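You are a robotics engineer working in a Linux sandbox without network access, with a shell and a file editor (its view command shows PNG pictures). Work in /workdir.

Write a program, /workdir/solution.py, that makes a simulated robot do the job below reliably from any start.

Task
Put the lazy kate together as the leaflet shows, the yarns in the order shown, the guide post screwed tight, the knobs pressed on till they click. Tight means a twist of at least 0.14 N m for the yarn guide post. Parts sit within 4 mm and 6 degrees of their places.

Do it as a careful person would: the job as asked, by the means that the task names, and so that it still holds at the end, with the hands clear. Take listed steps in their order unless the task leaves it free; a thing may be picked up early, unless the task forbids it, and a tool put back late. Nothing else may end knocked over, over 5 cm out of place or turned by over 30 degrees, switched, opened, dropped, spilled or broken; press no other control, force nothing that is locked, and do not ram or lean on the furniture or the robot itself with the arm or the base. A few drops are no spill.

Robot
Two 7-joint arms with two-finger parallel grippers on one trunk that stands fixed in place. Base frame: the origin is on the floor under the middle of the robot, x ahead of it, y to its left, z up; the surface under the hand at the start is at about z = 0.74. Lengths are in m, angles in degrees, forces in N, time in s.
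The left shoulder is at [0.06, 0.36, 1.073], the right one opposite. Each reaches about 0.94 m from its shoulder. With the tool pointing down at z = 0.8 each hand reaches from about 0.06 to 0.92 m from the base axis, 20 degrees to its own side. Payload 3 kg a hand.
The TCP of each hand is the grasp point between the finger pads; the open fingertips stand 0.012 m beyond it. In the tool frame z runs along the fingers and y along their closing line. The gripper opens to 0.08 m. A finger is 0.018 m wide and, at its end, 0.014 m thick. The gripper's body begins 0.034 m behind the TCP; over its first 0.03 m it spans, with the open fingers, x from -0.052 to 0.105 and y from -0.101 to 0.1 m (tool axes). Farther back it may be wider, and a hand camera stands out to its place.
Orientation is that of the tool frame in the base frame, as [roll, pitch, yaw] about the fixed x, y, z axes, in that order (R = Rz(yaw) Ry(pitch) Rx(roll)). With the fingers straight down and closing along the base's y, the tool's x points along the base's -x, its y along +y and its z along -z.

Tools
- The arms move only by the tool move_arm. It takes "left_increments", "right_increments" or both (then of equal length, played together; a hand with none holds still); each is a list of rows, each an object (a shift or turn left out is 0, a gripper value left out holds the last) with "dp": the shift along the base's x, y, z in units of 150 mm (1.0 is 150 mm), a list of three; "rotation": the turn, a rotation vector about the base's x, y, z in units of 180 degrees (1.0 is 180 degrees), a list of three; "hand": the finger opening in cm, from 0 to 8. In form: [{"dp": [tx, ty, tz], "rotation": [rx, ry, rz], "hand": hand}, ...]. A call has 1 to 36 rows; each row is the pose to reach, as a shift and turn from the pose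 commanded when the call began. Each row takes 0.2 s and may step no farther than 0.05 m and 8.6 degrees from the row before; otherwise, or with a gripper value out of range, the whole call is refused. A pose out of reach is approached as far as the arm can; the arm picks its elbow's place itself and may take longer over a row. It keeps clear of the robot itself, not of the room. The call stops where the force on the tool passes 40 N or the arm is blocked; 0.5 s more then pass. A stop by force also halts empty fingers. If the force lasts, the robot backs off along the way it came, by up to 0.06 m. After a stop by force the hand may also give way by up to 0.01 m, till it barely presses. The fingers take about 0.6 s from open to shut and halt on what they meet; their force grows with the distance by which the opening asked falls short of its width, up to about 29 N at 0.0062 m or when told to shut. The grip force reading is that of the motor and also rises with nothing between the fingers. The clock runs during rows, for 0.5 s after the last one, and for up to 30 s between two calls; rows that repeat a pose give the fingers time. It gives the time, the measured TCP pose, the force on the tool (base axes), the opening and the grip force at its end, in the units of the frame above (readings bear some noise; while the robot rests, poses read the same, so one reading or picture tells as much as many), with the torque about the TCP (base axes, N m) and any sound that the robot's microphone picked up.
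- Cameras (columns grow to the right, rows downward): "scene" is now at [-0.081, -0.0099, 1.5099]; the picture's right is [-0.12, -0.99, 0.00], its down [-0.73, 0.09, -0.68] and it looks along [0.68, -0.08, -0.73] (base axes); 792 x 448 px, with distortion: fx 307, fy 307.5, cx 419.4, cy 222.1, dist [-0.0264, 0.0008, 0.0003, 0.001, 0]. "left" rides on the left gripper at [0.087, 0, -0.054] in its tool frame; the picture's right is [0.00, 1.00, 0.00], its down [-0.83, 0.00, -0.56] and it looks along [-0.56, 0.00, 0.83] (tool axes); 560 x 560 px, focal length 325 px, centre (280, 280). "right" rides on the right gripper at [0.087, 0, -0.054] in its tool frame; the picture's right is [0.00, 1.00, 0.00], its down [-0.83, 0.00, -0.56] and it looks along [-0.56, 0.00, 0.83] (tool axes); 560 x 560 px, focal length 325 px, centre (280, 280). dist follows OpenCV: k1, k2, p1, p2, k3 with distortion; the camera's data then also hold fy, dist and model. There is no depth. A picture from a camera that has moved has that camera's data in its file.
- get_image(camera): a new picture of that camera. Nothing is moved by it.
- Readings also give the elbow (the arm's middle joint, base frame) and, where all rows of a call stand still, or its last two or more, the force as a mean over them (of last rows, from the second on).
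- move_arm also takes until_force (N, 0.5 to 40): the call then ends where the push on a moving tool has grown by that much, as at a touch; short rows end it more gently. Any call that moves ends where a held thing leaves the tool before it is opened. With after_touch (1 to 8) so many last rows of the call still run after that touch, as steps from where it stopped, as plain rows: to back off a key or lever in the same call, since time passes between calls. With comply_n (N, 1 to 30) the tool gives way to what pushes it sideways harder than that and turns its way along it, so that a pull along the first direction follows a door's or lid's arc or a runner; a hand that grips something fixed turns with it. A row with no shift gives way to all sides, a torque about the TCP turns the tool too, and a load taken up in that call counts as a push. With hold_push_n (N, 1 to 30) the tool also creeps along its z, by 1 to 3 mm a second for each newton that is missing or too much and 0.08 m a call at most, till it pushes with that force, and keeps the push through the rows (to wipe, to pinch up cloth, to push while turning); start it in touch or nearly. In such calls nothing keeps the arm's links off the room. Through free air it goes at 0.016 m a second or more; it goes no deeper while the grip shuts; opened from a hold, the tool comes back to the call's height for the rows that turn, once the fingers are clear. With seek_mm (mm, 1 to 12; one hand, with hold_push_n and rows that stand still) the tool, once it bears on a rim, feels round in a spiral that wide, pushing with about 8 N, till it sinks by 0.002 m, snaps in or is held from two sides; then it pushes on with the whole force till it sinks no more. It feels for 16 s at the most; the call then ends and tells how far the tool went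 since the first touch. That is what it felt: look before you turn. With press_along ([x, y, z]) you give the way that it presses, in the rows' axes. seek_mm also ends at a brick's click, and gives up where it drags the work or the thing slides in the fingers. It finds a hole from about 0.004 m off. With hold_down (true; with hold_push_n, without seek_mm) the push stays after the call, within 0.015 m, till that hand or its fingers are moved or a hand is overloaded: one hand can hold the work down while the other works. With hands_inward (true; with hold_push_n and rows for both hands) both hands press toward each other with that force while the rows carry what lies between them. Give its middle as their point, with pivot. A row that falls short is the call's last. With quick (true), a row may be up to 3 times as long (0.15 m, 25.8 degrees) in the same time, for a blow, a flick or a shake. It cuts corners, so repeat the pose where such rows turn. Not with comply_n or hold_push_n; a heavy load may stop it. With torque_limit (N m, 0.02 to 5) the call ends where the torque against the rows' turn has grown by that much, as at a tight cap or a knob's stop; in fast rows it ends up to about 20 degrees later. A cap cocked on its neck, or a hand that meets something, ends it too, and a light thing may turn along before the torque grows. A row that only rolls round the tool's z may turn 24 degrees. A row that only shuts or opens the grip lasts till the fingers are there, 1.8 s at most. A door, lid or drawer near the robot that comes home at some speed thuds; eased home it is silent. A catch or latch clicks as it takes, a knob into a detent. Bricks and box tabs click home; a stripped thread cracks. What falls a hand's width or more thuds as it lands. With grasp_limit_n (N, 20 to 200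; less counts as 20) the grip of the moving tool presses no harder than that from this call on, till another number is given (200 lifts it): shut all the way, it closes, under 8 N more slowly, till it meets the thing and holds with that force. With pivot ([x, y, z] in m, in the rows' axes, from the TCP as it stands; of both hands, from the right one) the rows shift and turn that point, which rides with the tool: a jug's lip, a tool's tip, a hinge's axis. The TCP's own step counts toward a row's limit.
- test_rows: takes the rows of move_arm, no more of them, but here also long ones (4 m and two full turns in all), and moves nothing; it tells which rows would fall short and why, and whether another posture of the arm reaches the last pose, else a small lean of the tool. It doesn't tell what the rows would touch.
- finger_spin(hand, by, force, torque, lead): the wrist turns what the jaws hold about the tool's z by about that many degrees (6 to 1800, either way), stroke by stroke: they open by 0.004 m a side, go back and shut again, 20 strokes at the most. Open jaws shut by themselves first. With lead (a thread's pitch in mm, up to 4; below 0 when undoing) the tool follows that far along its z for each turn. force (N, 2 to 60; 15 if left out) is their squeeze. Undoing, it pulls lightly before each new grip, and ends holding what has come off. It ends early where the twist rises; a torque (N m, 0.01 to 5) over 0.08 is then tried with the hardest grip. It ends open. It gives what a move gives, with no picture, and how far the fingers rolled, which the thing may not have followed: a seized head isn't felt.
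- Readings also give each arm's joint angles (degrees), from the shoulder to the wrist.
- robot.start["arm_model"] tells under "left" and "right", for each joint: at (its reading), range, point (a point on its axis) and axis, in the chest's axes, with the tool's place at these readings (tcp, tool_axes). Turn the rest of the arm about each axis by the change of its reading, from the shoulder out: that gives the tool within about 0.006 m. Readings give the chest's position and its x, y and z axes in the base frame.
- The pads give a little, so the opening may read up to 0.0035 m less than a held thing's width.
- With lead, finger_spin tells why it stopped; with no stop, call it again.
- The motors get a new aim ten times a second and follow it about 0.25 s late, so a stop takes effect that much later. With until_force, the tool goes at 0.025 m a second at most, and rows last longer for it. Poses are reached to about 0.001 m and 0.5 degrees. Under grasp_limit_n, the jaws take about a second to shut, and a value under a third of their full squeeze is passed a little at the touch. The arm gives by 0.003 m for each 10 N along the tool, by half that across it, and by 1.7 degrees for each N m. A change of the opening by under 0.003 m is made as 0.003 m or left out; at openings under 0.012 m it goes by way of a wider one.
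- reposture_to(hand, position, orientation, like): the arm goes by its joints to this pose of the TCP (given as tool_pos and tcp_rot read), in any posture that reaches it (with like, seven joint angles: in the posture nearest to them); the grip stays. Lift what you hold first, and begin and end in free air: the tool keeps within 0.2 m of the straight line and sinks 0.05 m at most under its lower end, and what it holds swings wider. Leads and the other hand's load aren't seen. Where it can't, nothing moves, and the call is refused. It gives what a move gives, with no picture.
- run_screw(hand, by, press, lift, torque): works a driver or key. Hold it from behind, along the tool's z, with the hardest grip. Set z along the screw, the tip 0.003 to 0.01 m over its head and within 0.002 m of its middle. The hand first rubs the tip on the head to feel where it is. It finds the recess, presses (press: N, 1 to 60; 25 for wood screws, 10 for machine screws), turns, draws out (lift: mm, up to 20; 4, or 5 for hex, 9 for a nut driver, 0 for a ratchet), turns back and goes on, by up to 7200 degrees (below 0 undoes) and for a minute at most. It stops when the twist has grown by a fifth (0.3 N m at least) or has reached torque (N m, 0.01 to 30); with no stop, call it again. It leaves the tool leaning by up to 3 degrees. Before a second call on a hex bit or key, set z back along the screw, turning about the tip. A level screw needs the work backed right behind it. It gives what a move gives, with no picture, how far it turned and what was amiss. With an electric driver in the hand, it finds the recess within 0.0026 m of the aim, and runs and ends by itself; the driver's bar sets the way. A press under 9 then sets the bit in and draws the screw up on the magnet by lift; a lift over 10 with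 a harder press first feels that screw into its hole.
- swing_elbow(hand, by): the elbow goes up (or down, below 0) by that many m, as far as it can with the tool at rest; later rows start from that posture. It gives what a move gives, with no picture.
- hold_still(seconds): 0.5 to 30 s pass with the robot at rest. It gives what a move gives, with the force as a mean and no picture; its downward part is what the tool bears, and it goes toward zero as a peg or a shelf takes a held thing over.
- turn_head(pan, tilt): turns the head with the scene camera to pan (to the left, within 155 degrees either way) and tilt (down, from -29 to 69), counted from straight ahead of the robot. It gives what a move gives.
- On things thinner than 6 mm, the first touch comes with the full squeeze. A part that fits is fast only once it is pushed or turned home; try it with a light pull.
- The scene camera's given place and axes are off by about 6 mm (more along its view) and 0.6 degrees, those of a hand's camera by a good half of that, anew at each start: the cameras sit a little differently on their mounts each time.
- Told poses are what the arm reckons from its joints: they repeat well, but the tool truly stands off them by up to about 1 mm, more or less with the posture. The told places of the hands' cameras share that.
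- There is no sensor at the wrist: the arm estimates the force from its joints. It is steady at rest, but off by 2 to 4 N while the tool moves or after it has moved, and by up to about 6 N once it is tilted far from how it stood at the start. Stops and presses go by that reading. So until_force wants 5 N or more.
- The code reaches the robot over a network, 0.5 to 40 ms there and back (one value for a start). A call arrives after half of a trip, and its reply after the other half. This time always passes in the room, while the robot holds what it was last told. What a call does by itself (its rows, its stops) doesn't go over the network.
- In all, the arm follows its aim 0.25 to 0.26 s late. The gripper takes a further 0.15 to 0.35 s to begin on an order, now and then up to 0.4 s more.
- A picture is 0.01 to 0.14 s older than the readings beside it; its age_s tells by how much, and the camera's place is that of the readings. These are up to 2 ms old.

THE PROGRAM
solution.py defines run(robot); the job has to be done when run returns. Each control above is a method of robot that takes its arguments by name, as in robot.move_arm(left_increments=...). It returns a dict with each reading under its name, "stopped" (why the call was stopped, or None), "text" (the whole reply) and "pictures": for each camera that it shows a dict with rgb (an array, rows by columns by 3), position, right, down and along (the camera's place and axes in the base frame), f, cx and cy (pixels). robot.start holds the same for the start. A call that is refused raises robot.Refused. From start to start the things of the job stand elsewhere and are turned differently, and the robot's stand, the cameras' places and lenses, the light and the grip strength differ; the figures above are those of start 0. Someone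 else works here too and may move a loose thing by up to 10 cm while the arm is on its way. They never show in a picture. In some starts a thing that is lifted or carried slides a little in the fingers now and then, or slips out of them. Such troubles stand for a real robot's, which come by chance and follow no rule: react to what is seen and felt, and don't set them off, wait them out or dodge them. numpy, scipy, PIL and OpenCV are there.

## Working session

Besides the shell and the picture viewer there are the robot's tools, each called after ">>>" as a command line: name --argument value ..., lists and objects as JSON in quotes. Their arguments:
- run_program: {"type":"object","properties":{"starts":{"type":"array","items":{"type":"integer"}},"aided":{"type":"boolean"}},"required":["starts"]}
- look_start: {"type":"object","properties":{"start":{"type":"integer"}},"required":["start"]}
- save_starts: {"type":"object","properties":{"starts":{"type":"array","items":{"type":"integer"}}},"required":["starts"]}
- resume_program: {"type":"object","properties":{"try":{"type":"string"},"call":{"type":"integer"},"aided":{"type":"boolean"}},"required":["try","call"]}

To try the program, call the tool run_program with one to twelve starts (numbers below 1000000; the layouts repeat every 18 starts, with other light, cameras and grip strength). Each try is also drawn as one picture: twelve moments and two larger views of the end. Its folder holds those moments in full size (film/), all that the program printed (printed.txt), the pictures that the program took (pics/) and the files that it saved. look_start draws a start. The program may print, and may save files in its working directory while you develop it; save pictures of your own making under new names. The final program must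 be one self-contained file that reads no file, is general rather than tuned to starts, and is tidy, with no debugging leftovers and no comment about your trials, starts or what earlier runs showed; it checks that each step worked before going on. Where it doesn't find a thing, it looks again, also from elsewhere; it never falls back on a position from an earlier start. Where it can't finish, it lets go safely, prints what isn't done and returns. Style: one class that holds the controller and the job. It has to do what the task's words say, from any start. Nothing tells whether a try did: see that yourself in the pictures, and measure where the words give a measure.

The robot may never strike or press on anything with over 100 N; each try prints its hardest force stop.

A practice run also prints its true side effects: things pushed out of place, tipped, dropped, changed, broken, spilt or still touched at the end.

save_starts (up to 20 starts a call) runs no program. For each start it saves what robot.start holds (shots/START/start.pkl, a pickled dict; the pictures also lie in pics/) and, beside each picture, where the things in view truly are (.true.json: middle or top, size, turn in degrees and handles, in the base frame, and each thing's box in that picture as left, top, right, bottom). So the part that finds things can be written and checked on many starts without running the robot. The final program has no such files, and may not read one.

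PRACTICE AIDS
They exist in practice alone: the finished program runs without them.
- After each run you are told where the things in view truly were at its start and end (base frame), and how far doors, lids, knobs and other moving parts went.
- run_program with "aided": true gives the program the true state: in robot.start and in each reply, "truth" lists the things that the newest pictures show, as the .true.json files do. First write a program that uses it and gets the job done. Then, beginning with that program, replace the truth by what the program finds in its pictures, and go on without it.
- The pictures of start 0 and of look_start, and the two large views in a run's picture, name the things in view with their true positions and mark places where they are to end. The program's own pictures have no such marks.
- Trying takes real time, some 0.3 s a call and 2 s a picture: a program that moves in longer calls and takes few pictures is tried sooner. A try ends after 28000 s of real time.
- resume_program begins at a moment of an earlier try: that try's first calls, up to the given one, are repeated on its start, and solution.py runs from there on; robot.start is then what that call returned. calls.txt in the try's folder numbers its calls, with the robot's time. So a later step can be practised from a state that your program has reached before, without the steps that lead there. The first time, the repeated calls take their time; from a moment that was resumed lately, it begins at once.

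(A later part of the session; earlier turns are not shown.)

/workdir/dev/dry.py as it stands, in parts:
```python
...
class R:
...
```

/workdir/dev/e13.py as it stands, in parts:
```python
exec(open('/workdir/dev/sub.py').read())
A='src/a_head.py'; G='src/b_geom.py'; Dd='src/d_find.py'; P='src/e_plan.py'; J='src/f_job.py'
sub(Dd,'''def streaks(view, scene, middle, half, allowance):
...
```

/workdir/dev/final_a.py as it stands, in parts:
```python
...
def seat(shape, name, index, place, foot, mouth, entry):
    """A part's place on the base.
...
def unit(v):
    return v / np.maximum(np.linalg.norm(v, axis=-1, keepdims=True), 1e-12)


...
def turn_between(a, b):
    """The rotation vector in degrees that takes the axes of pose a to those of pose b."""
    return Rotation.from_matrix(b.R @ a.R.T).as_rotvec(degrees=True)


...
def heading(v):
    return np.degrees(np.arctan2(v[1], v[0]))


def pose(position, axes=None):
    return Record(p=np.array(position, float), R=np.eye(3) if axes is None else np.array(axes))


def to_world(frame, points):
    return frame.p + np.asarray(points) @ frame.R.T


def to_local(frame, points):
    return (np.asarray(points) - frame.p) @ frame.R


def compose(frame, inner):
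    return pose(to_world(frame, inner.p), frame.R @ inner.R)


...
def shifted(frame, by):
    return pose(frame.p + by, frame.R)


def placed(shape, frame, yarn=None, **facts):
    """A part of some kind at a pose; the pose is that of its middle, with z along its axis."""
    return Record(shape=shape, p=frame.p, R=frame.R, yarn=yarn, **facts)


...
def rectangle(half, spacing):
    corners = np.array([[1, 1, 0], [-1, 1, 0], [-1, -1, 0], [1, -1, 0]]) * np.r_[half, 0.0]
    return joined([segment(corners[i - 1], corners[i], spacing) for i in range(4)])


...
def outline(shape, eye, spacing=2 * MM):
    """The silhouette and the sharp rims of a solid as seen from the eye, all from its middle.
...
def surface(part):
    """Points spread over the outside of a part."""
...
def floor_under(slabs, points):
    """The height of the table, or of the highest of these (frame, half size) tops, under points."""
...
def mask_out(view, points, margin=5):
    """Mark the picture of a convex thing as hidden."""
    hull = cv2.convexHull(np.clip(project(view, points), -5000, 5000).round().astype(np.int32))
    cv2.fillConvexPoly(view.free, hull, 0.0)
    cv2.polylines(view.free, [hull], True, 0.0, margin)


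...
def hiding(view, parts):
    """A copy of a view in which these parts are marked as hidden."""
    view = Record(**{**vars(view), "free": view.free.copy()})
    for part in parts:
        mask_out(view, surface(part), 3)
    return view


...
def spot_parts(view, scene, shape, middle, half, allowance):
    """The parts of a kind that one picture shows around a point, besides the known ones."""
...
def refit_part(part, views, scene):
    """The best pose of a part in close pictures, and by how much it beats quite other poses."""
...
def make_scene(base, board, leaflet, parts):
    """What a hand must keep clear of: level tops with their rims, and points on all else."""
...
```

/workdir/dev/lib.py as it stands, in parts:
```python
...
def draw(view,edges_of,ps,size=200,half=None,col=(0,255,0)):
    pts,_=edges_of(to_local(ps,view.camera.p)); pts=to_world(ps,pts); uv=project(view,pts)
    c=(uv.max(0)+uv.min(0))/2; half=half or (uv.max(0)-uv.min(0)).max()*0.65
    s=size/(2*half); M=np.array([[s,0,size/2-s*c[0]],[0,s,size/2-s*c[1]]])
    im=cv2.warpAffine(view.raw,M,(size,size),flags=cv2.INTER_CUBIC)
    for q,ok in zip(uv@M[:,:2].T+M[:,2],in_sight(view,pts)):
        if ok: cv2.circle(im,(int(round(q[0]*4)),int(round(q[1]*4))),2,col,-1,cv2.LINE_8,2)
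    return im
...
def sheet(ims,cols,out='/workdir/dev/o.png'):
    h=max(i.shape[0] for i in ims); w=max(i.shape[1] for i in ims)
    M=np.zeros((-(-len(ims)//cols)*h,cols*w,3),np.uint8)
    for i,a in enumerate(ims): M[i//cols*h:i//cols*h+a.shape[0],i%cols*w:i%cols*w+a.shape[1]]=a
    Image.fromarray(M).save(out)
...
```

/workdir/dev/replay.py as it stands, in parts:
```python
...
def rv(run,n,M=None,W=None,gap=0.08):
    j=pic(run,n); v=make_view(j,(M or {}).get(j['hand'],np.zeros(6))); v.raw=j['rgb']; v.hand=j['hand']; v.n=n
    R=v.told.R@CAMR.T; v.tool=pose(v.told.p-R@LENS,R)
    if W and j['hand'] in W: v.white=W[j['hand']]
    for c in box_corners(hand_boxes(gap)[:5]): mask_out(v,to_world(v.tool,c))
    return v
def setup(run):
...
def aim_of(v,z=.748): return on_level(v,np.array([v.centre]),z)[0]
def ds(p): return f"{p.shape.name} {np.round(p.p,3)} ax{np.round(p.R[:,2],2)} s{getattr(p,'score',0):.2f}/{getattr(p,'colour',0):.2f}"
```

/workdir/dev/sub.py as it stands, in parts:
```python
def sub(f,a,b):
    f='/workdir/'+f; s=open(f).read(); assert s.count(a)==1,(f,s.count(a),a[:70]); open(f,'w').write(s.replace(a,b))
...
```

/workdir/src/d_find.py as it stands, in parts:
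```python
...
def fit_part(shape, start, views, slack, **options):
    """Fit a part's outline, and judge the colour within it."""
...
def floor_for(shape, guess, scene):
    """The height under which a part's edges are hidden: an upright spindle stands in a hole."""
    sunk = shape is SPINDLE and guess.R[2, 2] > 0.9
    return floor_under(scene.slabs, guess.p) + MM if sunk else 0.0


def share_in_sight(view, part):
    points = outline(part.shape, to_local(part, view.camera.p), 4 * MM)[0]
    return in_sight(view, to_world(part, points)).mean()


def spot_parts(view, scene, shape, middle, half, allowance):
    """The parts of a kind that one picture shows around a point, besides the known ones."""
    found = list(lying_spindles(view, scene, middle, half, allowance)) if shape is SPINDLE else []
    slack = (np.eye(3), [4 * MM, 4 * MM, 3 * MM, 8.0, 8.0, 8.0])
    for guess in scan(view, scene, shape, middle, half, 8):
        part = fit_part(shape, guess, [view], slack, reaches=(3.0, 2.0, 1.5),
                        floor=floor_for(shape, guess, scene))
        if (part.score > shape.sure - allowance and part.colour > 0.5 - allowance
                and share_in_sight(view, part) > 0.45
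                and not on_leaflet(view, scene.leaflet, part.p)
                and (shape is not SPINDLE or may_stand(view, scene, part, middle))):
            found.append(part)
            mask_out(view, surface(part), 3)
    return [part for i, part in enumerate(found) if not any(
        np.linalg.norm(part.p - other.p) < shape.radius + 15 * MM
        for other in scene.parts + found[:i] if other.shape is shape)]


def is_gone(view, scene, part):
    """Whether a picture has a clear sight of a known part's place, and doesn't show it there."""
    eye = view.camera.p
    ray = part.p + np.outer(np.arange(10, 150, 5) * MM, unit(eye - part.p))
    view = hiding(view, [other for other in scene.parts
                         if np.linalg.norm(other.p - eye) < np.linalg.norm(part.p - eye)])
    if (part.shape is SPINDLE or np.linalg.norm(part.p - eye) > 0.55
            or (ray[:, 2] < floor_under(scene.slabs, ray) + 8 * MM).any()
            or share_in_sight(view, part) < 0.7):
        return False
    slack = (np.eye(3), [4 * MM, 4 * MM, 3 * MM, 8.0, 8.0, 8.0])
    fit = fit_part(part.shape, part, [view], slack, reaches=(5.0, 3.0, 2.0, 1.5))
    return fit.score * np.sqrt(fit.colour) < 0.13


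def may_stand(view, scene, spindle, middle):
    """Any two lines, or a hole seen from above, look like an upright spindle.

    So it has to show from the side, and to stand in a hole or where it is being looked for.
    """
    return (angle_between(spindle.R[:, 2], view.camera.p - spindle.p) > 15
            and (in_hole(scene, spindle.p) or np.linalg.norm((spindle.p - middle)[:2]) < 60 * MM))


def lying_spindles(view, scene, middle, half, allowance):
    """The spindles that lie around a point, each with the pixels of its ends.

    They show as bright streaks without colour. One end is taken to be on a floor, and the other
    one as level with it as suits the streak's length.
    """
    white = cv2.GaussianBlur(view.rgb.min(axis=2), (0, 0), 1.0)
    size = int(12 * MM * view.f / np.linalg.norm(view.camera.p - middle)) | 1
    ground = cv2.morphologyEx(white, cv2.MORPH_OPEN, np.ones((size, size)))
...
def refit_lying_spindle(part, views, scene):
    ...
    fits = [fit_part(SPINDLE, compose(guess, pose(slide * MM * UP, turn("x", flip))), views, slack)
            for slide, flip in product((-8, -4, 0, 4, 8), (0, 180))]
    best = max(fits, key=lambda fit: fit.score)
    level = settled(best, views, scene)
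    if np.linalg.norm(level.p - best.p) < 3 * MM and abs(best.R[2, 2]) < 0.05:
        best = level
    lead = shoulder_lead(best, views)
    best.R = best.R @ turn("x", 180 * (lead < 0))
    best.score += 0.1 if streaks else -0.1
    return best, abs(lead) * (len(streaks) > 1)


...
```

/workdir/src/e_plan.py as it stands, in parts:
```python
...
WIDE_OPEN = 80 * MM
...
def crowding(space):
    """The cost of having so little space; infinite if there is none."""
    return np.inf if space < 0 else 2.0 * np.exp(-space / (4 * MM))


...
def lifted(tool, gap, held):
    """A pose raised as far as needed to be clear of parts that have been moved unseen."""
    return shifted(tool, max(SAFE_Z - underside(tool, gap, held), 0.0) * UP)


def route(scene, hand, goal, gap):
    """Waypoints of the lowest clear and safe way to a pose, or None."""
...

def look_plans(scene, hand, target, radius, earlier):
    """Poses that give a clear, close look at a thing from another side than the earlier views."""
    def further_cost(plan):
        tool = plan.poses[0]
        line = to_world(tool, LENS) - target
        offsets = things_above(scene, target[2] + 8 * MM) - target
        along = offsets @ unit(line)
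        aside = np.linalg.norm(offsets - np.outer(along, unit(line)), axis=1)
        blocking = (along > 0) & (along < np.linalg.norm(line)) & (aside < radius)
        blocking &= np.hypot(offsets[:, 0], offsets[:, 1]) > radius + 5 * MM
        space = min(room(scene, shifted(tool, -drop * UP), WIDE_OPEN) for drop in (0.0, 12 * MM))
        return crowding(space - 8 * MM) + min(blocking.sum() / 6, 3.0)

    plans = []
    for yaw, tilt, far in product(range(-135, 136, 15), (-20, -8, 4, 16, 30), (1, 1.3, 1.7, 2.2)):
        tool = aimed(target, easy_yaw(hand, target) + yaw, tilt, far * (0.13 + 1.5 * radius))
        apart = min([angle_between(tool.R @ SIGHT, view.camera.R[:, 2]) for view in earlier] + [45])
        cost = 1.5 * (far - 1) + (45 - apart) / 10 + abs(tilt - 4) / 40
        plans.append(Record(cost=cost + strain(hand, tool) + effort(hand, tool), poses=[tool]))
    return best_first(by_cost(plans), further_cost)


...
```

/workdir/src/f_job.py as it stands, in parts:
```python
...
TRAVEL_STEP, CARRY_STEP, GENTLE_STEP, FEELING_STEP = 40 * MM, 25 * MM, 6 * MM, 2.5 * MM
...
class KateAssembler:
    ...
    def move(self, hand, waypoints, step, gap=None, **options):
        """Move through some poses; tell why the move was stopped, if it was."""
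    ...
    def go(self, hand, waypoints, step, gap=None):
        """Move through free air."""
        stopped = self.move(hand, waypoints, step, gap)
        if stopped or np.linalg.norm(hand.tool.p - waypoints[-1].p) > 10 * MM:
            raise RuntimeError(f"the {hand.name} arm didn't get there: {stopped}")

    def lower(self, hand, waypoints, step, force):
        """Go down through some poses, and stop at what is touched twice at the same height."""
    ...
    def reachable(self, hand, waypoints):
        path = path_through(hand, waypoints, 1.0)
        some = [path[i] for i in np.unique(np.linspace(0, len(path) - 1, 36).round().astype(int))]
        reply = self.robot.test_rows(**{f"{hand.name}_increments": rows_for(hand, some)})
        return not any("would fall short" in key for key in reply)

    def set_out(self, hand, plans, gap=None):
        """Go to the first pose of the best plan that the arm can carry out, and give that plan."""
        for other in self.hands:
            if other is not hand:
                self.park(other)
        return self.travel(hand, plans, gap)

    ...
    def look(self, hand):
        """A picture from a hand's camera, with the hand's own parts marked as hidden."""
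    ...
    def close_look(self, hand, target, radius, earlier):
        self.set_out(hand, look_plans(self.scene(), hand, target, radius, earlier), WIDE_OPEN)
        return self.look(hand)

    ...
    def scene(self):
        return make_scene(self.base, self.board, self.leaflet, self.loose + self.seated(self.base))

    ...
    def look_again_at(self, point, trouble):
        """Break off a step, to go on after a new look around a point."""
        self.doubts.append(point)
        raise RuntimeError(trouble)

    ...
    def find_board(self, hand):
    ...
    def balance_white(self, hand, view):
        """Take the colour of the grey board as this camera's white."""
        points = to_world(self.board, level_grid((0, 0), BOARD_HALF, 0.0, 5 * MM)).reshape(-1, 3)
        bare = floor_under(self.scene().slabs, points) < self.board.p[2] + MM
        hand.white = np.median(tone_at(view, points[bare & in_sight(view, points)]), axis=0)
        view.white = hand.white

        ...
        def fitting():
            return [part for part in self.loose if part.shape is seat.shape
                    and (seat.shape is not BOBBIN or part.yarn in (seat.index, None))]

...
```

```bash
cd /workdir; for d in runs/026_start*; do echo $d $(tail -1 $d/calls.txt | cut -d' ' -f2) $(grep -E "Setback" $d/printed.txt | cut -c10-60 | uniq -c | tr '\n' ';'); done; cat src/b_geom.py | sed -n 1,230p
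```

```text
runs/026_start1000 1051.0 1 the bobbin isn't where it was seen; 1 the bobbin has slipped out of the fingers;
runs/026_start1001 987.0 1 the cork pad isn't where it was;
runs/026_start1002 1082.1 1 the guide post isn't where it was;
runs/026_start1003 1042.3 1 the spindle isn't where it was seen;
runs/026_start1004 1075.3 1 the guide post isn't where it was seen; 1 the guide post has slipped out of the fingers; 1 the spindle has slipped out of the fingers; 1 the spindle had to be pushed clear; 5 the spindle isn't where it was seen; 1 no left spindle is found; 5 the spindle isn't where it was seen;
runs/026_start1005 1022.3 1 the cork pad isn't where it was;
runs/026_start1006 974.7
runs/026_start1007 917.7
runs/026_start1008 981.4 1 the bobbin isn't where it was seen;
runs/026_start1009 380.4 1 the left arm didn't get there: None; 1 the left arm didn't get there: stopped in row 2 (le; 1 the left arm didn't get there: None; 1 the left arm didn't get there: stopped in row 2 (le; 1 the left arm didn't get there: None; 1 the left arm didn't get there: stopped in row 2 (le; 1 the left arm didn't get there: None; 1 the left arm didn't get there: stopped in row 2 (le; 1 the left arm didn't get there: None; 1 the left arm didn't get there: stopped in row 2 (le; 1 the left arm didn't get there: None; 1 the left arm didn't get there: stopped in row 2 (le;
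runs/026_start1010 954.3
runs/026_start1011 978.3 1 the spindle isn't where it was seen;


# ---------------------------------------------------------------------------- geometry
def unit(v):
    return v / np.maximum(np.linalg.norm(v, axis=-1, keepdims=True), 1e-12)


def turn(axis, degrees):
    """The rotation about the x, y or z axis."""
    i = "xyz".index(axis)
    j, k = (i + 1) % 3, (i + 2) % 3
    axes = np.eye(3)
    axes[j, j] = axes[k, k] = np.cos(np.radians(degrees))
    axes[k, j], axes[j, k] = np.sin(np.radians(degrees)), -np.sin(np.radians(degrees))
    return axes


def turn_between(a, b):
    """The rotation vector in degrees that takes the axes of pose a to those of pose b."""
    return Rotation.from_matrix(b.R @ a.R.T).as_rotvec(degrees=True)


def angle_between(a, b):
    return np.degrees(np.arccos(np.clip(unit(a) @ unit(b), -1.0, 1.0)))


def turn_onto(a, b):
    """The shortest rotation that takes direction a to direction b."""
    about = np.cross(a, b)
    if np.linalg.norm(about) < 1e-9:
        about = np.cross(a, [0.6, 0.8, 0.0] if abs(a[2]) > 0.5 else UP)
    return Rotation.from_rotvec(unit(about) * angle_between(a, b), degrees=True).as_matrix()


def heading(v):
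    return np.degrees(np.arctan2(v[1], v[0]))


def pose(position, axes=None):
    return Record(p=np.array(position, float), R=np.eye(3) if axes is None else np.array(axes))


def to_world(frame, points):
    return frame.p + np.asarray(points) @ frame.R.T


def to_local(frame, points):
    return (np.asarray(points) - frame.p) @ frame.R


def compose(frame, inner):
    return pose(to_world(frame, inner.p), frame.R @ inner.R)


def relative(frame, outer):
    return pose(to_local(frame, outer.p), frame.R.T @ outer.R)


def shifted(frame, by):
    return pose(frame.p + by, frame.R)


def placed(shape, frame, yarn=None, **facts):
    """A part of some kind at a pose; the pose is that of its middle, with z along its axis."""
    return Record(shape=shape, p=frame.p, R=frame.R, yarn=yarn, **facts)


def circle(radius, height, count):
    """Points of a level circle about the z axis, and its tangents there."""
    a = np.arange(count) * 2 * np.pi / count
    return (np.c_[radius * np.cos(a), radius * np.sin(a), np.full(count, height)],
            np.c_[-np.sin(a), np.cos(a), np.zeros(count)])


def segment(a, b, spacing):
    """Points along a straight edge, and its tangents there."""
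    a, b = np.asarray(a, float), np.asarray(b, float)
    count = max(1, round(np.linalg.norm(b - a) / spacing))
    return a + np.outer((np.arange(count) + 0.5) / count, b - a), np.tile(unit(b - a), (count, 1))


def rectangle(half, spacing):
    corners = np.array([[1, 1, 0], [-1, 1, 0], [-1, -1, 0], [1, -1, 0]]) * np.r_[half, 0.0]
    return joined([segment(corners[i - 1], corners[i], spacing) for i in range(4)])


def joined(edges):
    return np.vstack([e[0] for e in edges]), np.vstack([e[1] for e in edges])


def moved(edges, by):
    return edges[0] + by, edges[1]


def base_edges(spacing):
    rings = [moved(circle(BUSH_RADIUS, 0.0, round(0.2 / spacing)), bush) for bush in BUSHES]
    return joined(rings + [moved(rectangle(BASE_HALF, spacing), -0.7 * MM * UP)])


def board_edges(spacing):
    return joined([rectangle(BOARD_HALF, spacing),
                   moved(rectangle(RACK_HALF, spacing / 2), RACK_SLOTS[1])])


def leaflet_edges(spacing):
    rules = [((-0.14, y, 0), (0.122, y, 0)) for y in (-0.1, 0.0, 0.1)]
    rules += [((x, -0.2, 0), (x, 0.2, 0)) for x in (-0.009, 0.122)]
    return joined([rectangle(LEAFLET_HALF, spacing)] + [segment(*r, 2 * spacing) for r in rules])


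def inside(shape, points):
    """Which points, given from the middle of a solid, lie within it."""
    r = np.round(np.hypot(points[..., 0], points[..., 1]) / shape.cell).astype(int)
    h = np.round((points[..., 2] + shape.height / 2) / shape.cell).astype(int)
    rows, columns = shape.section.shape
    return (h >= 0) & (h < rows) & (r < columns) & (shape.section[h % rows, r % columns] > 0)


def unhidden(shape, points, eye):
    """Which points on a solid are not hidden from the eye by the solid itself."""
    steps = np.arange(1.5 * MM, max(shape.height, 2 * shape.radius), 1.5 * MM)
    rays = points[:, None] + unit(eye - points)[:, None] * steps[:, None]
    return ~inside(shape, rays).any(axis=1)


def outline(shape, eye, spacing=2 * MM):
    """The silhouette and the sharp rims of a solid as seen from the eye, all from its middle.

    A spindle looks alike all along, so its ends are given more points than its sides.
    """
    spacing, on_sides = (spacing / 3, 1.5 * spacing) if shape is SPINDLE else (spacing, spacing)
    corners = shape.corners - [0.0, shape.height / 2]
    distance, bearing = np.hypot(eye[0], eye[1]), np.arctan2(eye[1], eye[0])
    points, tangents, outward = [], [], []
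    for i, (r, h) in enumerate(corners):
        before, after = shape.normals[i - 1], shape.normals[i]
        if r > 0:
            ring, along = circle(r, h, max(12, round(2 * np.pi * r / spacing)))
            radial = ring * [1, 1, 0] / r
            sight = np.c_[((eye - ring) * radial).sum(axis=1), np.full(len(ring), eye[2] - h)]
            faces = np.c_[sight @ before > 0, sight @ after > 0]
            convex = before[0] * after[1] - before[1] * after[0] > 0
            sharp = before @ after < np.cos(np.radians(shape.crease))
            keep = (faces.all(axis=1) & sharp) | (faces.any(axis=1) & ~faces.all(axis=1) & convex)
            mean = unit(before + after)
            points.append(ring[keep])
            tangents.append(along[keep])
            outward.append((radial * mean[0] + UP * mean[1])[keep])
        r2, h2 = corners[(i + 1) % len(corners)]
        if after[0] > 0.05 and r + r2 > 0:
            cosine = (r - after[1] * (eye[2] - h) / after[0]) / max(distance, 1e-9)
            for side in (-1, 1) if abs(cosine) < 1 else ():
                a = bearing + side * np.arccos(cosine)
                radial = np.array([np.cos(a), np.sin(a), 0.0])
                line, along = segment(radial * r + UP * h, radial * r2 + UP * h2,
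                                      on_sides if h2 - h > 20 * MM else spacing)
                points.append(line)
                tangents.append(along)
                outward.append(np.tile(radial * after[0] + UP * after[1], (len(line), 1)))
    points, tangents, outward = np.vstack(points), np.vstack(tangents), np.vstack(outward)
    keep = unhidden(shape, points + outward * 0.5 * MM, eye)
    return points[keep], tangents[keep]


def facing(shape, rings, eye):
    """Points on these (radius, height) rings of a solid, given in mm, that the eye sees well."""
    points = np.vstack([circle(r * MM, h * MM - shape.height / 2, 10)[0] for r, h in rings])
    sight = unit(eye - points)
    return points[unhidden(shape, points, eye) & inside(shape, points - 1.5 * MM * sight)]


def eyelet_outline(eye):
    """The silhouette of the post's eyelet, which lies in the post's plane y = 0."""
    ring, along = (e @ turn("x", 90) for e in circle(EYELET.radius, 0.0, 32))
    ring = ring + UP * (EYELET.height - POST.length / 2)
    across = EYELET.wire * unit(np.cross(along, eye - ring))
    return joined([(ring + across, along), (ring - across, along)])


def surface(part):
    """Points spread over the outside of a part."""
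    shape = part.shape
    heights = np.linspace(0.0, shape.height, int(shape.height / (6 * MM)) + 2)
    rows = shape.section.take(np.round(heights / shape.cell).astype(int), axis=0, mode="clip")
    radii = (rows * np.arange(rows.shape[1])).max(axis=1) * shape.cell
    rings = [(r, (h / shape.height - 0.5) * shape.length) for r, h in zip(radii, heights)]
    rings += [(inner, h) for r, h in (rings[0], rings[-1])
              for inner in np.arange(r - 10 * MM, 4 * MM, -10 * MM)]
    if shape is POST:
        rings += [(r * MM, EYELET.height - shape.length / 2 + h * MM) for r, h in ((9, 0), (4, 9))]
    return to_world(part, np.vstack([circle(r, h, 6 + int(r / MM))[0] for r, h in rings]))


def drop_of(shape, axis):
    """How far a solid reaches below its middle when its axis points this way."""
    r, h = (shape.corners - [0.0, shape.height / 2]).T
    return np.max(r * np.hypot(axis[0], axis[1]) - h * axis[2] * shape.length / shape.height)


def at_rest(axis):
    """The upright or level direction that is nearest to an axis."""
    return unit(axis * ([0, 0, 1] if abs(axis[2]) > 0.7 else [1, 1, 0]))


def floor_under(slabs, points):
    """The height of the table, or of the highest of these (frame, half size) tops, under points."""
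    floor = np.full(np.shape(points)[:-1], TABLE_Z)
    for frame, half in slabs:
        over = (np.abs(to_local(frame, points)[..., :2]) < half).all(axis=-1)
        floor = np.where(over, np.maximum(floor, frame.p[2]), floor)
    return floor


def hand_boxes(gap):
    """The hand as boxes (low corner, high corner) in the tool frame; the fingers come first."""
    g = gap / 2 / MM
    boxes = [[(-9, g, -9), (9, g + 15, 12)], [(-9, -g - 15, -9), (9, -g, 12)],
             [(-12, g + 7, -36), (12, g + 28, -6)], [(-12, -g - 28, -36), (12, -g - 7, -6)],
             [(-23, -102, -60), (23, 102, -34.5)],      # palm
             [(-32, -104, -110), (32, 104, -60)],       # body
             [(-53, -21, -81), (-23, 21, -42)],         # block on the body's back
             [(70, -18, -82), (108, 18, -47)],          # camera
             [(20, -10, -100), (80, 10, -62)],          # its bracket
             [(-75, -75, -150), (75, 75, -112)],        # flange and cable
             [(-60, -60, -290), (60, 60, -150)]]        # wrist
    return np.array(boxes) * MM


def box_corners(boxes):
    return np.where(list(product((False, True), repeat=3)), boxes[:, 1:], boxes[:, :1])
```

```bash
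cd /workdir; cat > dev/t21.py <<'EOF'
exec(open('/workdir/dev/replay.py').read())
run='026_start1004'; S=setup(run)
seated=[placed(s.shape,compose(S.base,pose(s.middle))) for s in SEATS[:3]]
sc=make_scene(S.base,S.board,S.leaflet,seated); print(S.base.p,heading(S.base.R[:,0]))
def loc(p): return f"{ds(p)} base-local {np.round(to_local(S.base,p.p)*1000,1)}"
ims=[]
for n0,ns in ((219,[288,293,300,305]),(318,[322,329,334]),(342,[346,349,352,355])):
    v=hiding(rv(run,n0,S.M,S.W),seated); m=aim_of(v); m[2]=TABLE_Z
    f=spot_parts(v,sc,SPINDLE,m,(.22,.22),0)
    for p in f: print(n0,loc(p))
    f=[p for p in f if p.R[2,2]<.9]
    if not f: continue
    vs=[rv(run,n,S.M,S.W) for n in ns]
    for k in range(2,len(vs)+1):
        b,lead=refit_part(f[0],vs[:k],sc); print('   ',k,loc(b),f'lead {lead:.2f}')
    ims+=[draw(v,lambda e:outline(SPINDLE,e),b,350) for v in vs]+[np.zeros((1,1,3),np.uint8)]*(4-len(vs))
sheet(ims,4)
EOF
python3 dev/t21.py
```

```text
[0.57499723 0.02953086 0.77794844] -0.13317939083265154
219 spindle [0.669 0.095 0.753] ax[-0.04 -1.    0.  ] s0.50/0.00 base-local [ 93.9  65.6 -24.9]
219 spindle [0.687 0.302 0.816] ax[-0.05 -0.06  1.  ] s0.41/1.00 base-local [111.8 272.7  38.4]
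    2 spindle [0.669 0.097 0.751] ax[-0.03 -1.   -0.04] s0.40/1.00 base-local [ 93.9  67.3 -27.2] lead 0.04
    3 spindle [0.669 0.098 0.753] ax[-0.04 -1.    0.  ] s0.35/1.00 base-local [ 93.5  69.  -25.2] lead 0.07
    4 spindle [0.668 0.098 0.753] ax[-0.03 -1.   -0.  ] s0.35/1.00 base-local [ 93.2  69.1 -25.1] lead 0.05
318 spindle [0.651 0.115 0.753] ax[-0. -1.  0.] s0.50/0.00 base-local [ 76.2  85.6 -24.9]
    2 spindle [0.651 0.127 0.754] ax[-0.03 -1.   -0.  ] s0.28/1.00 base-local [ 76.1  97.2 -24.3] lead 0.00
    3 spindle [0.651 0.118 0.754] ax[ 0.02 -1.    0.  ] s0.25/1.00 base-local [ 75.9  88.8 -24.4] lead 0.22
342 spindle [0.647 0.1   0.773] ax[ 0.09  0.88 -0.46] s0.50/0.00 base-local [71.7 71.  -4.9]
    2 spindle [0.653 0.141 0.764] ax[-0.1   0.92 -0.39] s0.29/1.00 base-local [ 78.  111.4 -13.5] lead 0.00
    3 spindle [0.653 0.141 0.764] ax[-0.1   0.92 -0.38] s0.25/1.00 base-local [ 78.  111.3 -13.7] lead 0.00
    4 spindle [0.651 0.127 0.754] ax[-0.02 -1.   -0.  ] s0.26/1.00 base-local [ 75.6  97.3 -24. ] lead 0.00
```

View /workdir/dev/o.png

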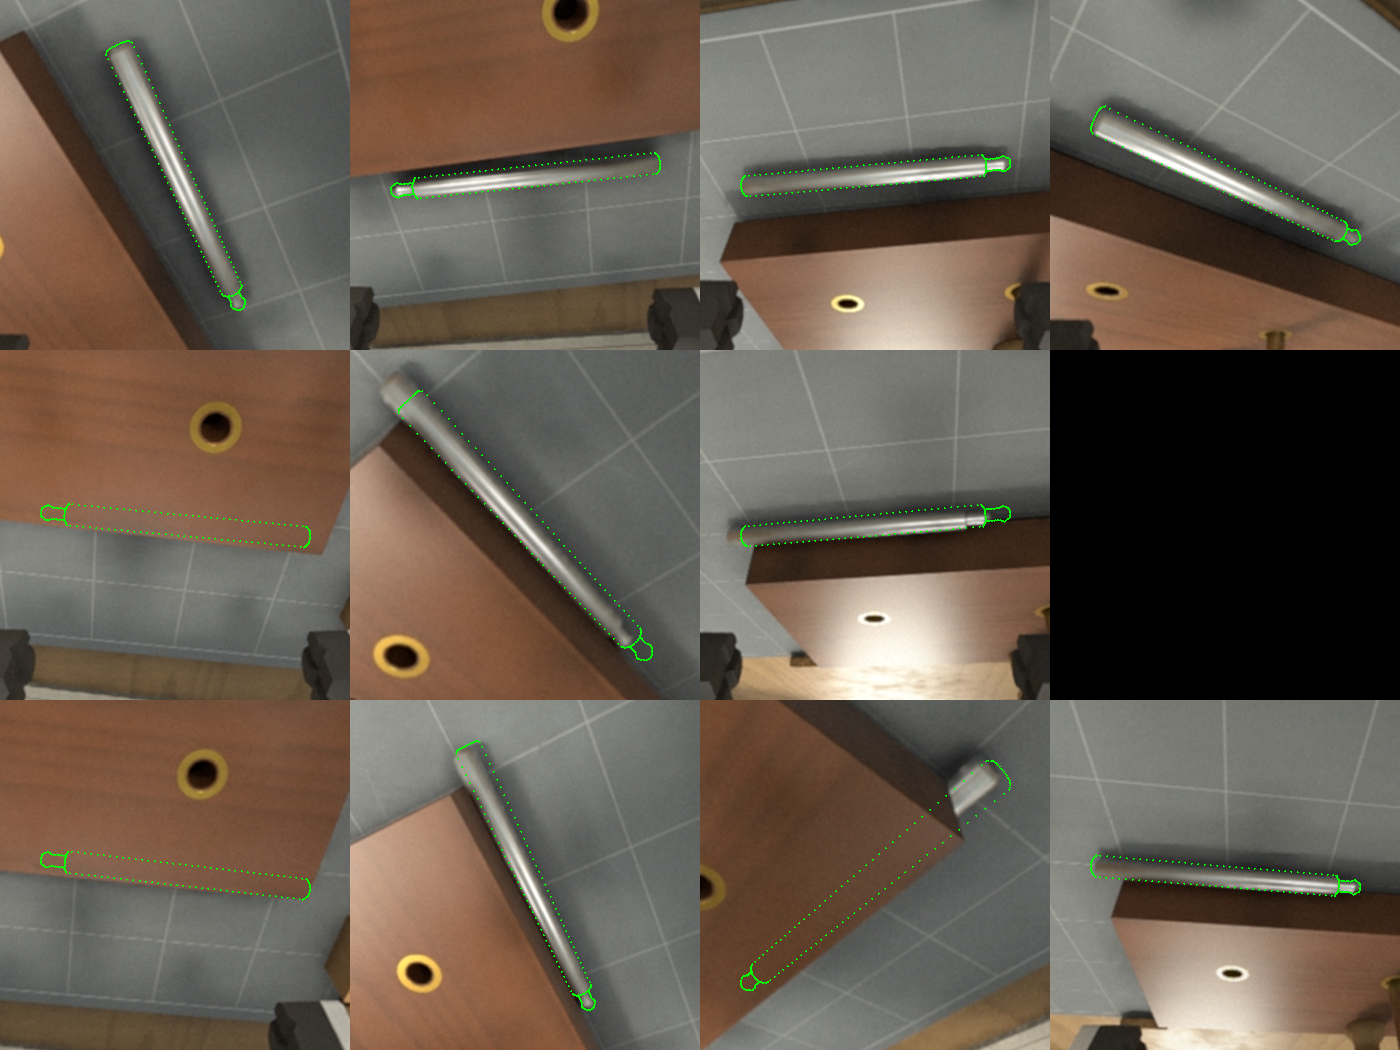

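```bash
cd /workdir; cp -r src dev/src_026; cat dev/sub.py; cat > dev/e1.py <<'EOF'
exec(open('/workdir/dev/sub.py').read())
# ---- find
sub('src/d_find.py','''    return [part for i, part in enumerate(found) if not any(
        np.linalg.norm(part.p - other.p) < shape.radius + 15 * MM
        for other in scene.parts + found[:i] if other.shape is shape)]


def is_gone(view, scene, part):
    """Whether a picture has a clear sight of a known part's place, and doesn't show it there."""
    eye = view.camera.p
    ray = part.p + np.outer(np.arange(10, 150, 5) * MM, unit(eye - part.p))
    view = hiding(view, [other for other in scene.parts
                         if np.linalg.norm(other.p - eye) < np.linalg.norm(part.p - eye)])
    if (part.shape is SPINDLE or np.linalg.norm(part.p - eye) > 0.55
            or (ray[:, 2] < floor_under(scene.slabs, ray) + 8 * MM).any()
            or share_in_sight(view, part) < 0.7):
        return False
''','''    return [part for i, part in enumerate(found)
            if not any(coincide(part, other) for other in scene.parts + found[:i])]


def coincide(a, b):
    """Whether two sightings are of the same part."""
    offset = (a.p - b.p)[:2] if min(a.R[2, 2], b.R[2, 2]) > 0.9 else a.p - b.p
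    return a.shape is b.shape and np.linalg.norm(offset) < a.shape.radius + 15 * MM


def hiding_walls(view, scene, part):
    """A copy of a view in which the base and the rack are marked as hidden, if a part is lower."""
    view = hiding(view, [])
    for frame, half in scene.slabs:
        rim = to_world(frame, rectangle(half, 4 * MM)[0])
        rim = rim[to_local(view.camera, rim)[:, 2] > 30 * MM]
        if len(rim) and frame.p[2] > surface(part)[:, 2].max() - 3 * MM:
            mask_out(view, rim, 3)
    return view


def hiding_foreground(view, scene, part):
    """A copy of a view in which all that may stand before a part is marked as hidden."""
    eye = view.camera.p
    return hiding(hiding_walls(view, scene, part),
                  [other for other in scene.parts
                   if np.linalg.norm(other.p - eye) < np.linalg.norm(part.p - eye)])


def is_gone(view, scene, part):
    """Whether a picture has a clear sight of a known part's place, and doesn't show it there."""
    view = hiding_foreground(view, scene, part)
    if (part.shape is SPINDLE or np.linalg.norm(part.p - view.camera.p) > 0.55
            or share_walled_off(scene, view.camera.p, part) > 0.1
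            or share_in_sight(view, part) < 0.7):
        return False
''')
sub('src/d_find.py','''def spot_parts(view''','''def share_walled_off(scene, eye, part):
    """How much of a part the base or the rack hides from the eye."""
    points = surface(part)[::5]
    points = points[points[:, 2] > floor_under(scene.slabs, points) + 3 * MM]
    rays = points[:, None] + unit(eye - points)[:, None] * np.arange(3, 70, 4)[:, None] * MM
    return (rays[..., 2] < floor_under(scene.slabs, rays)).any(axis=1).sum() / max(len(points), 1)


def spot_parts(view''')
sub('src/d_find.py','''    best.score += 0.1 if streaks else -0.1
''','''    best.score = max(best.score + 0.1, 0.16 * min(len(streaks), 2)) if streaks else best.score - 0.1
''')
# ---- plan
sub('src/e_plan.py','''def look_plans(scene, hand, target, radius, earlier):
    """Poses that give a clear, close look at a thing from another side than the earlier views."""
    def further_cost(plan):
''','''def look_plans(scene, hand, part, earlier):
    """Poses that give a clear, close look at a part from another side than the earlier views."""
    target, radius = part.p, part.shape.radius
    if part.shape is SPINDLE and part.R[2, 2] < 0.9:
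        radius = 30 * MM

    def further_cost(plan):
''')
sub('src/e_plan.py','''        return crowding(space - 8 * MM) + min(blocking.sum() / 6, 3.0)
''','''        return (crowding(space - 8 * MM) + min(blocking.sum() / 6, 3.0)
                + 10.0 * share_walled_off(scene, target + line, part))
''')
EOF
grep -n "close_look" src/*.py dev/dry.py
```

```text
def sub(f,a,b):
    f='/workdir/'+f; s=open(f).read(); assert s.count(a)==1,(f,s.count(a),a[:70]); open(f,'w').write(s.replace(a,b))
def between(f,a,b,new):
    f='/workdir/'+f; s=open(f).read(); assert s.count(a)==1,(f,a); i=s.index(a); j=s.index(b,i+1); open(f,'w').write(s[:i]+new+s[j:])
src/f_job.py:161:    def close_look(self, hand, target, radius, earlier):
src/f_job.py:306:        views = [self.close_look(hand, part.p, radius, [])]
src/f_job.py:308:            views.append(self.close_look(hand, part.p, radius, views))
src/f_job.py:564:            views.append(self.close_look(hand, middle, max(seat.shape.radius, 15 * MM), views))
dev/dry.py:36:        v=[self.close_look(h,part.p,part.shape.radius,[])]; self.close_look(h,part.p,part.shape.radius,v); return part
dev/dry.py:53:        for _ in range(2): v.append(self.close_look(h,m,max(seat.shape.radius,15*MM),v))
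```

```bash
cd /workdir; python3 - <<'EOF'
s=open('dev/e1.py').read()
s=s.replace('''def look_plans(scene, hand, part, earlier):
    """Poses that give a clear, close look at a part from another side than the earlier views."""
    target, radius = part.p, part.shape.radius
    if part.shape is SPINDLE and part.R[2, 2] < 0.9:
        radius = 30 * MM
''','''def look_plans(scene, hand, part, radius, earlier):
    """Poses that give a clear, close look at a part from another side than the earlier views."""
    target = part.p
''')
s=s.replace('''        if len(rim) and frame.p[2] > surface(part)[:, 2].max() - 3 * MM:
''','''        if len(rim) and frame.p[2] > max(surface(part)[:, 2].max() - 3 * MM, TABLE_Z + 20 * MM):
''')
s+='''
# ---- job
J='src/f_job.py'
sub(J,"""    def close_look(self, hand, target, radius, earlier):
        self.set_out(hand, look_plans(self.scene(), hand, target, radius, earlier), WIDE_OPEN)
        return self.look(hand)
""","""    def close_look(self, hand, part, radius, earlier):
        self.set_out(hand, look_plans(self.scene(), hand, part, radius, earlier), WIDE_OPEN)
        return hiding_walls(self.look(hand), self.scene(), part)
""")
sub(J,"self.close_look(hand, part.p, radius, [])","self.close_look(hand, part, radius, [])")
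sub(J,"self.close_look(hand, part.p, radius, views)","self.close_look(hand, part, radius, views)")
sub(J,"""        middle, views = to_world(self.base, seat.middle), []
        for _ in range(2):
            views.append(self.close_look(hand, middle, max(seat.shape.radius, 15 * MM), views))
""","""        expected, views = placed(seat.shape, compose(self.base, pose(seat.middle))), []
        for _ in range(2):
            views.append(self.close_look(hand, expected, max(seat.shape.radius, 15 * MM), views))
""")
sub(J,\'\'\'        """Move through free air."""
        stopped = self.move(hand, waypoints, step, gap)
        if stopped or np.linalg.norm(hand.tool.p - waypoints[-1].p) > 10 * MM:
            raise RuntimeError(f"the {hand.name} arm didn't get there: {stopped}")
\'\'\',\'\'\'        """Move through free air; draw back upward from anything that is met on the way."""
        stopped = self.move(hand, waypoints, step, gap)
        if stopped or np.linalg.norm(hand.tool.p - waypoints[-1].p) > 10 * MM:
            point = hand.tool.p
            if stopped or np.linalg.norm(hand.force) > 12.0:
                self.move(hand, [shifted(hand.tool, 50 * MM * UP)], 2 * GENTLE_STEP)
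            self.look_again_at(point, f"the {hand.name} arm didn't get there: {stopped}")
\'\'\')
sub(J,"""            goal = plan.poses[0]
            waypoints = route(scene, hand, lifted(goal, widest, hand.held), widest)
            if waypoints and self.reachable(hand, waypoints + plan.poses):
                self.go(hand, waypoints, CARRY_STEP if hand.held else TRAVEL_STEP, gap)
                if waypoints[-1].p[2] > goal.p[2] + MM:
                    self.lower(hand, [goal], GENTLE_STEP, 9.0)
                if hand.tool.p[2] > goal.p[2] + 6 * MM:
                    self.look_again_at(hand.tool.p, f"something is in the {hand.name} hand's way")
                return plan
""","""            goal = plan.poses[0]
            if any(much_alike(goal, dead_end) for dead_end in self.dead_ends):
                continue
            waypoints = route(scene, hand, lifted(goal, widest, hand.held), widest)
            if waypoints and self.reachable(hand, waypoints + plan.poses):
                self.dead_ends.append(goal)
                self.go(hand, waypoints, CARRY_STEP if hand.held else TRAVEL_STEP, gap)
                if waypoints[-1].p[2] > goal.p[2] + MM:
                    self.lower(hand, [goal], GENTLE_STEP, 9.0)
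                if hand.tool.p[2] > goal.p[2] + 6 * MM:
                    self.look_again_at(hand.tool.p, f"something is in the {hand.name} hand's way")
                self.dead_ends.pop()
                return plan
        self.dead_ends = []
""")
sub(J,"""        self.illusions = [] ""","""        self.dead_ends = []     # poses that a hand set out for but didn't get to
        self.illusions = [] """)
sub('src/e_plan.py',"""def within_reach(hand""",\'\'\'def much_alike(a, b):
    return np.linalg.norm(a.p - b.p) < 25 * MM and np.linalg.norm(turn_between(a, b)) < 25.0


def within_reach(hand\'\'\')
sub(J,"""            self.done.append(seat)
            self.entered = None
""","""            self.done.append(seat)
            self.entered, self.dead_ends = None, []
""")
sub(J,"""            self.balance_white(right, self.find_board(right))
""","""            self.balance_white(right, self.find_board(right))
            self.loose = racked_spindles(self.board)
""")
sub('src/d_find.py',"""def lying_spindles(""",\'\'\'def racked_spindles(board):
    """A spindle in each slot of the rack.

    They are too thin to be sure of from afar. So each slot is taken to hold one, which the hands
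    keep clear of, until a close look shows otherwise.
    """
    middles = to_world(board, RACK_SLOTS + (SPINDLE.length / 2 - BUSH_DEPTH) * UP)
    return [placed(SPINDLE, pose(middle), score=0.0) for middle in middles]


def lying_spindles(\'\'\')
sub(J,\'\'\'        """The part for a seat: of those that fit, the one that stands straightest and nearest."""
\'\'\',\'\'\'        """The part for a seat: of those that fit, the one that stands straightest and nearest.

        But a fallen spindle is taken first, while the fewest others stand in the hand's way.
        """
\'\'\')
sub(J,"""        goal = to_world(self.base, seat.middle)
        return min(fitting(), key=lambda part: np.linalg.norm(part.p - goal) - 0.3 * part.R[2, 2]
""","""        goal, weight = to_world(self.base, seat.middle), 0.3 if seat.shape is SPINDLE else -0.3
        return min(fitting(), key=lambda part: np.linalg.norm(part.p - goal) + weight * part.R[2, 2]
""")
sub(J,"""        slack = (np.eye(3), [3 * MM, 3 * MM, 0.4 * MM, 0.5, 0.5, 0.5])
        seen = fit_part(shape, part, [self.look(hand)], slack, reaches=(8.0, 5.0, 3.0, 2.0, 1.5),
                        floor=floor_for(shape, part, self.scene()))
        shift = (seen.p - part.p) * [1, 1, 0]
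        if seen.score < 0.4 * part.score or np.linalg.norm(shift) > 3.5 * MM:
            self.look_again_at(part.p, f"the {shape.name} isn't where it was")
""","""        shift = self.last_look(hand, part)
""")
sub(J,"""    def pick_up(self, hand, part, seat):
""",\'\'\'    def last_look(self, hand, part):
        """Make sure that a part is still under the hand; give the little by which it is off."""
        scene, view = self.scene(), self.look(hand)
        if share_in_sight(hiding_foreground(view, scene, part), part) < 0.3:
            return np.zeros(3)
        slack = (np.eye(3), [3 * MM, 3 * MM, 0.4 * MM, 0.5, 0.5, 0.5])
        seen = fit_part(part.shape, part, [hiding_walls(view, scene, part)], slack,
                        reaches=(8.0, 5.0, 3.0, 2.0, 1.5), floor=floor_for(part.shape, part, scene))
        shift = (seen.p - part.p) * [1, 1, 0]
        if seen.score < 0.4 * part.score or np.linalg.norm(shift) > 3.5 * MM:
            self.look_again_at(part.p, f"the {part.shape.name} isn't where it was")
        return shift

    def pick_up(self, hand, part, seat):
\'\'\')
sub(J,"range(40):","range(60):")
sub(J,"setbacks > 11:","setbacks > 19:")
'''
open('dev/e1.py','w').write(s)
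EOF
python3 dev/e1.py && dev/build.sh && awk 'length>100' src/*.py; sed -i 's/close_look(h,part.p,/close_look(h,part,/g; s/self.close_look(h,m,/self.close_look(h,placed(seat.shape,pose(m)),/' dev/dry.py; cat dev/mc.py
```

```text
2264 solution.py
exec(open('/workdir/dev/lib.py').read())
import time
def world(rng,nseat):
    b=np.array([rng.choice([.575,.575,.625,.675]),rng.choice([-.12,-.07,-.02,.03]),.7775]); base=pose(b); board=pose(b+[.02,0,-.0295])
    leaf=pose([b[0]+.295,b[1]+rng.uniform(-.03,.03),.874],turn('y',-60))
    return base,board,leaf,[placed(s.shape,compose(base,pose(s.middle))) for s in SEATS[:nseat]]
def hands(): return [Record(name=n,side=s,shoulder=np.array([.06,.36*s,1.073]),tool=pose([.45,.3*s,1.0],DOWN),held=None) for n,s in(('right',-1),('left',1))]
def drop(rng,shape,sc,axis):
    while 1:
        p=sc.base.p+[rng.uniform(-.2,.2),rng.uniform(-.3,.35),0]; p[2]=floor_under(sc.slabs,p)+drop_of(shape,axis)
        part=placed(shape,pose(p,turn_onto(UP,axis))); S=surface(part)
        if (S[:,2]<floor_under(sc.slabs,S)-.002).any() or np.linalg.norm(S[:,None]-sc.points,axis=2).min()<.004 or (to_local(sc.leaflet,S)[:,2]<0).any() and abs(p[1]-sc.leaflet.p[1])<.21: continue
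        if any(q.shape is BOBBIN and np.linalg.norm((q.p-p)[:2])<.03+shape.radius for q in sc.parts): continue
        ends=to_world(part,np.outer([-.3,.3],UP*shape.length))
        if abs(axis[2])<.5 and np.ptp(floor_under(sc.slabs,ends))>.002: continue
        return part
def solve(sc0,part,seat):
    steps=[]; H=hands()
    for k in range(4):
        sc=without(sc0,None,part)
        d=[(p.cost,p,h) for h in H for p in islice(direct_plans(sc,h,part,seat),1)]
        if d: c,p,h=min(d,key=lambda x:x[0]); return steps+[f'D{slant_of(p.held):.0f}({c:.0f})']
        st=lambda s,hh,held:staging_plans(s,H,hh,held,seat)
        d=[(p.cost,p,h) for h in H for p in islice(indirect_plans(sc,h,part,st),1)]
        if not d:
            W=list(open_ways(sc,H,part)); q=[p for h in H for p in islice(push_plans(sc,h,part,W),1)]
            if not q: return steps+['FAIL']
            q=min(q,key=lambda p:p.cost); return steps+[f'PUSH{((q.poses[1].p-part.p)*1000).round()[:2]}{(q.way*1000).round()[:2]}']
        c,p,h=min(d,key=lambda x:x[0]); q=next(st(sc0,h,p.held)); steps.append(f'{slant_of(p.held):.0f}{"b" if abs(p.held.R[1,2])>.2 else ""}>{q.lean}'); part=q.after
    return steps+['LOOP']
if __name__=='__main__':
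    kind,tilt,seed,n=sys.argv[1],float(sys.argv[2]),int(sys.argv[3]),int(sys.argv[4]); shape=KINDS[kind]; out=[]
    for i in range(seed,seed+n):
        rng=np.random.default_rng(i); k=rng.choice([j for j,s in enumerate(SEATS) if s.shape is shape]); sc=make_scene(*world(rng,k))
        a=rng.uniform(0,360); part=drop(rng,shape,sc,turn('z',a)@turn('y',tilt)@UP); t0=time.time(); r=solve(sc,part,SEATS[k])
        if r[-1] in('FAIL','LOOP'): print(i,SEATS[k].name,'base',sc.base.p[:2],'rel',((part.p-sc.base.p)*1000).round(),'az',round(a),r,'%.0fs'%(time.time()-t0),flush=True)
        else: out.append(' '.join(r)+(f' {time.time()-t0:.0f}s' if time.time()-t0>25 else ''))
    print(kind,tilt,len(out),'of',n,'; '.join(out))
```

```bash
cd /workdir; sed -i 's/vs=\[rv(run,n,S.M,S.W) for n in ns\]/vs=[hiding_walls(rv(run,n,S.M,S.W),sc,f[0]) for n in ns]; print([round(share_walled_off(sc,v.camera.p,f[0]),2) for v in vs])/' dev/t21.py; python3 dev/t21.py
```

```text
[0.57499723 0.02953086 0.77794844] -0.13317939083265154
219 spindle [0.669 0.095 0.753] ax[-0.04 -1.    0.  ] s0.50/0.00 base-local [ 93.9  65.6 -24.9]
219 spindle [0.687 0.302 0.816] ax[-0.05 -0.06  1.  ] s0.41/1.00 base-local [111.8 272.7  38.4]
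[np.float64(0.0), np.float64(0.0), np.float64(0.0), np.float64(0.0)]
    2 spindle [0.669 0.097 0.751] ax[-0.03 -1.   -0.04] s0.40/1.00 base-local [ 93.9  67.3 -27.2] lead 0.04
    3 spindle [0.669 0.098 0.753] ax[-0.04 -1.    0.  ] s0.35/1.00 base-local [ 93.5  69.  -25.2] lead 0.07
    4 spindle [0.668 0.098 0.753] ax[-0.03 -1.   -0.  ] s0.35/1.00 base-local [ 93.2  69.1 -25.1] lead 0.05
318 spindle [0.651 0.115 0.753] ax[-0. -1.  0.] s0.50/0.00 base-local [ 76.2  85.6 -24.9]
[np.float64(1.0), np.float64(0.0), np.float64(0.0)]
    2 spindle [0.648 0.125 0.753] ax[-0.01  1.   -0.  ] s0.33/1.00 base-local [ 72.7  95.5 -24.5] lead 0.00
    3 spindle [0.65  0.126 0.753] ax[-0.01 -1.   -0.  ] s0.34/1.00 base-local [ 74.3  97.  -24.7] lead 0.00
342 spindle [0.647 0.1   0.773] ax[ 0.09  0.88 -0.46] s0.50/0.00 base-local [71.7 71.  -4.9]
[np.float64(0.29), np.float64(0.0), np.float64(0.31), np.float64(0.0)]
    2 spindle [0.653 0.141 0.764] ax[-0.1   0.92 -0.39] s0.29/1.00 base-local [ 78.  111.4 -13.5] lead 0.00
    3 spindle [0.653 0.141 0.764] ax[-0.1   0.92 -0.38] s0.25/1.00 base-local [ 78.  111.3 -13.7] lead 0.00
    4 spindle [0.651 0.127 0.754] ax[-0.02 -1.   -0.  ] s0.32/1.00 base-local [ 75.6  97.3 -24. ] lead 0.00
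```

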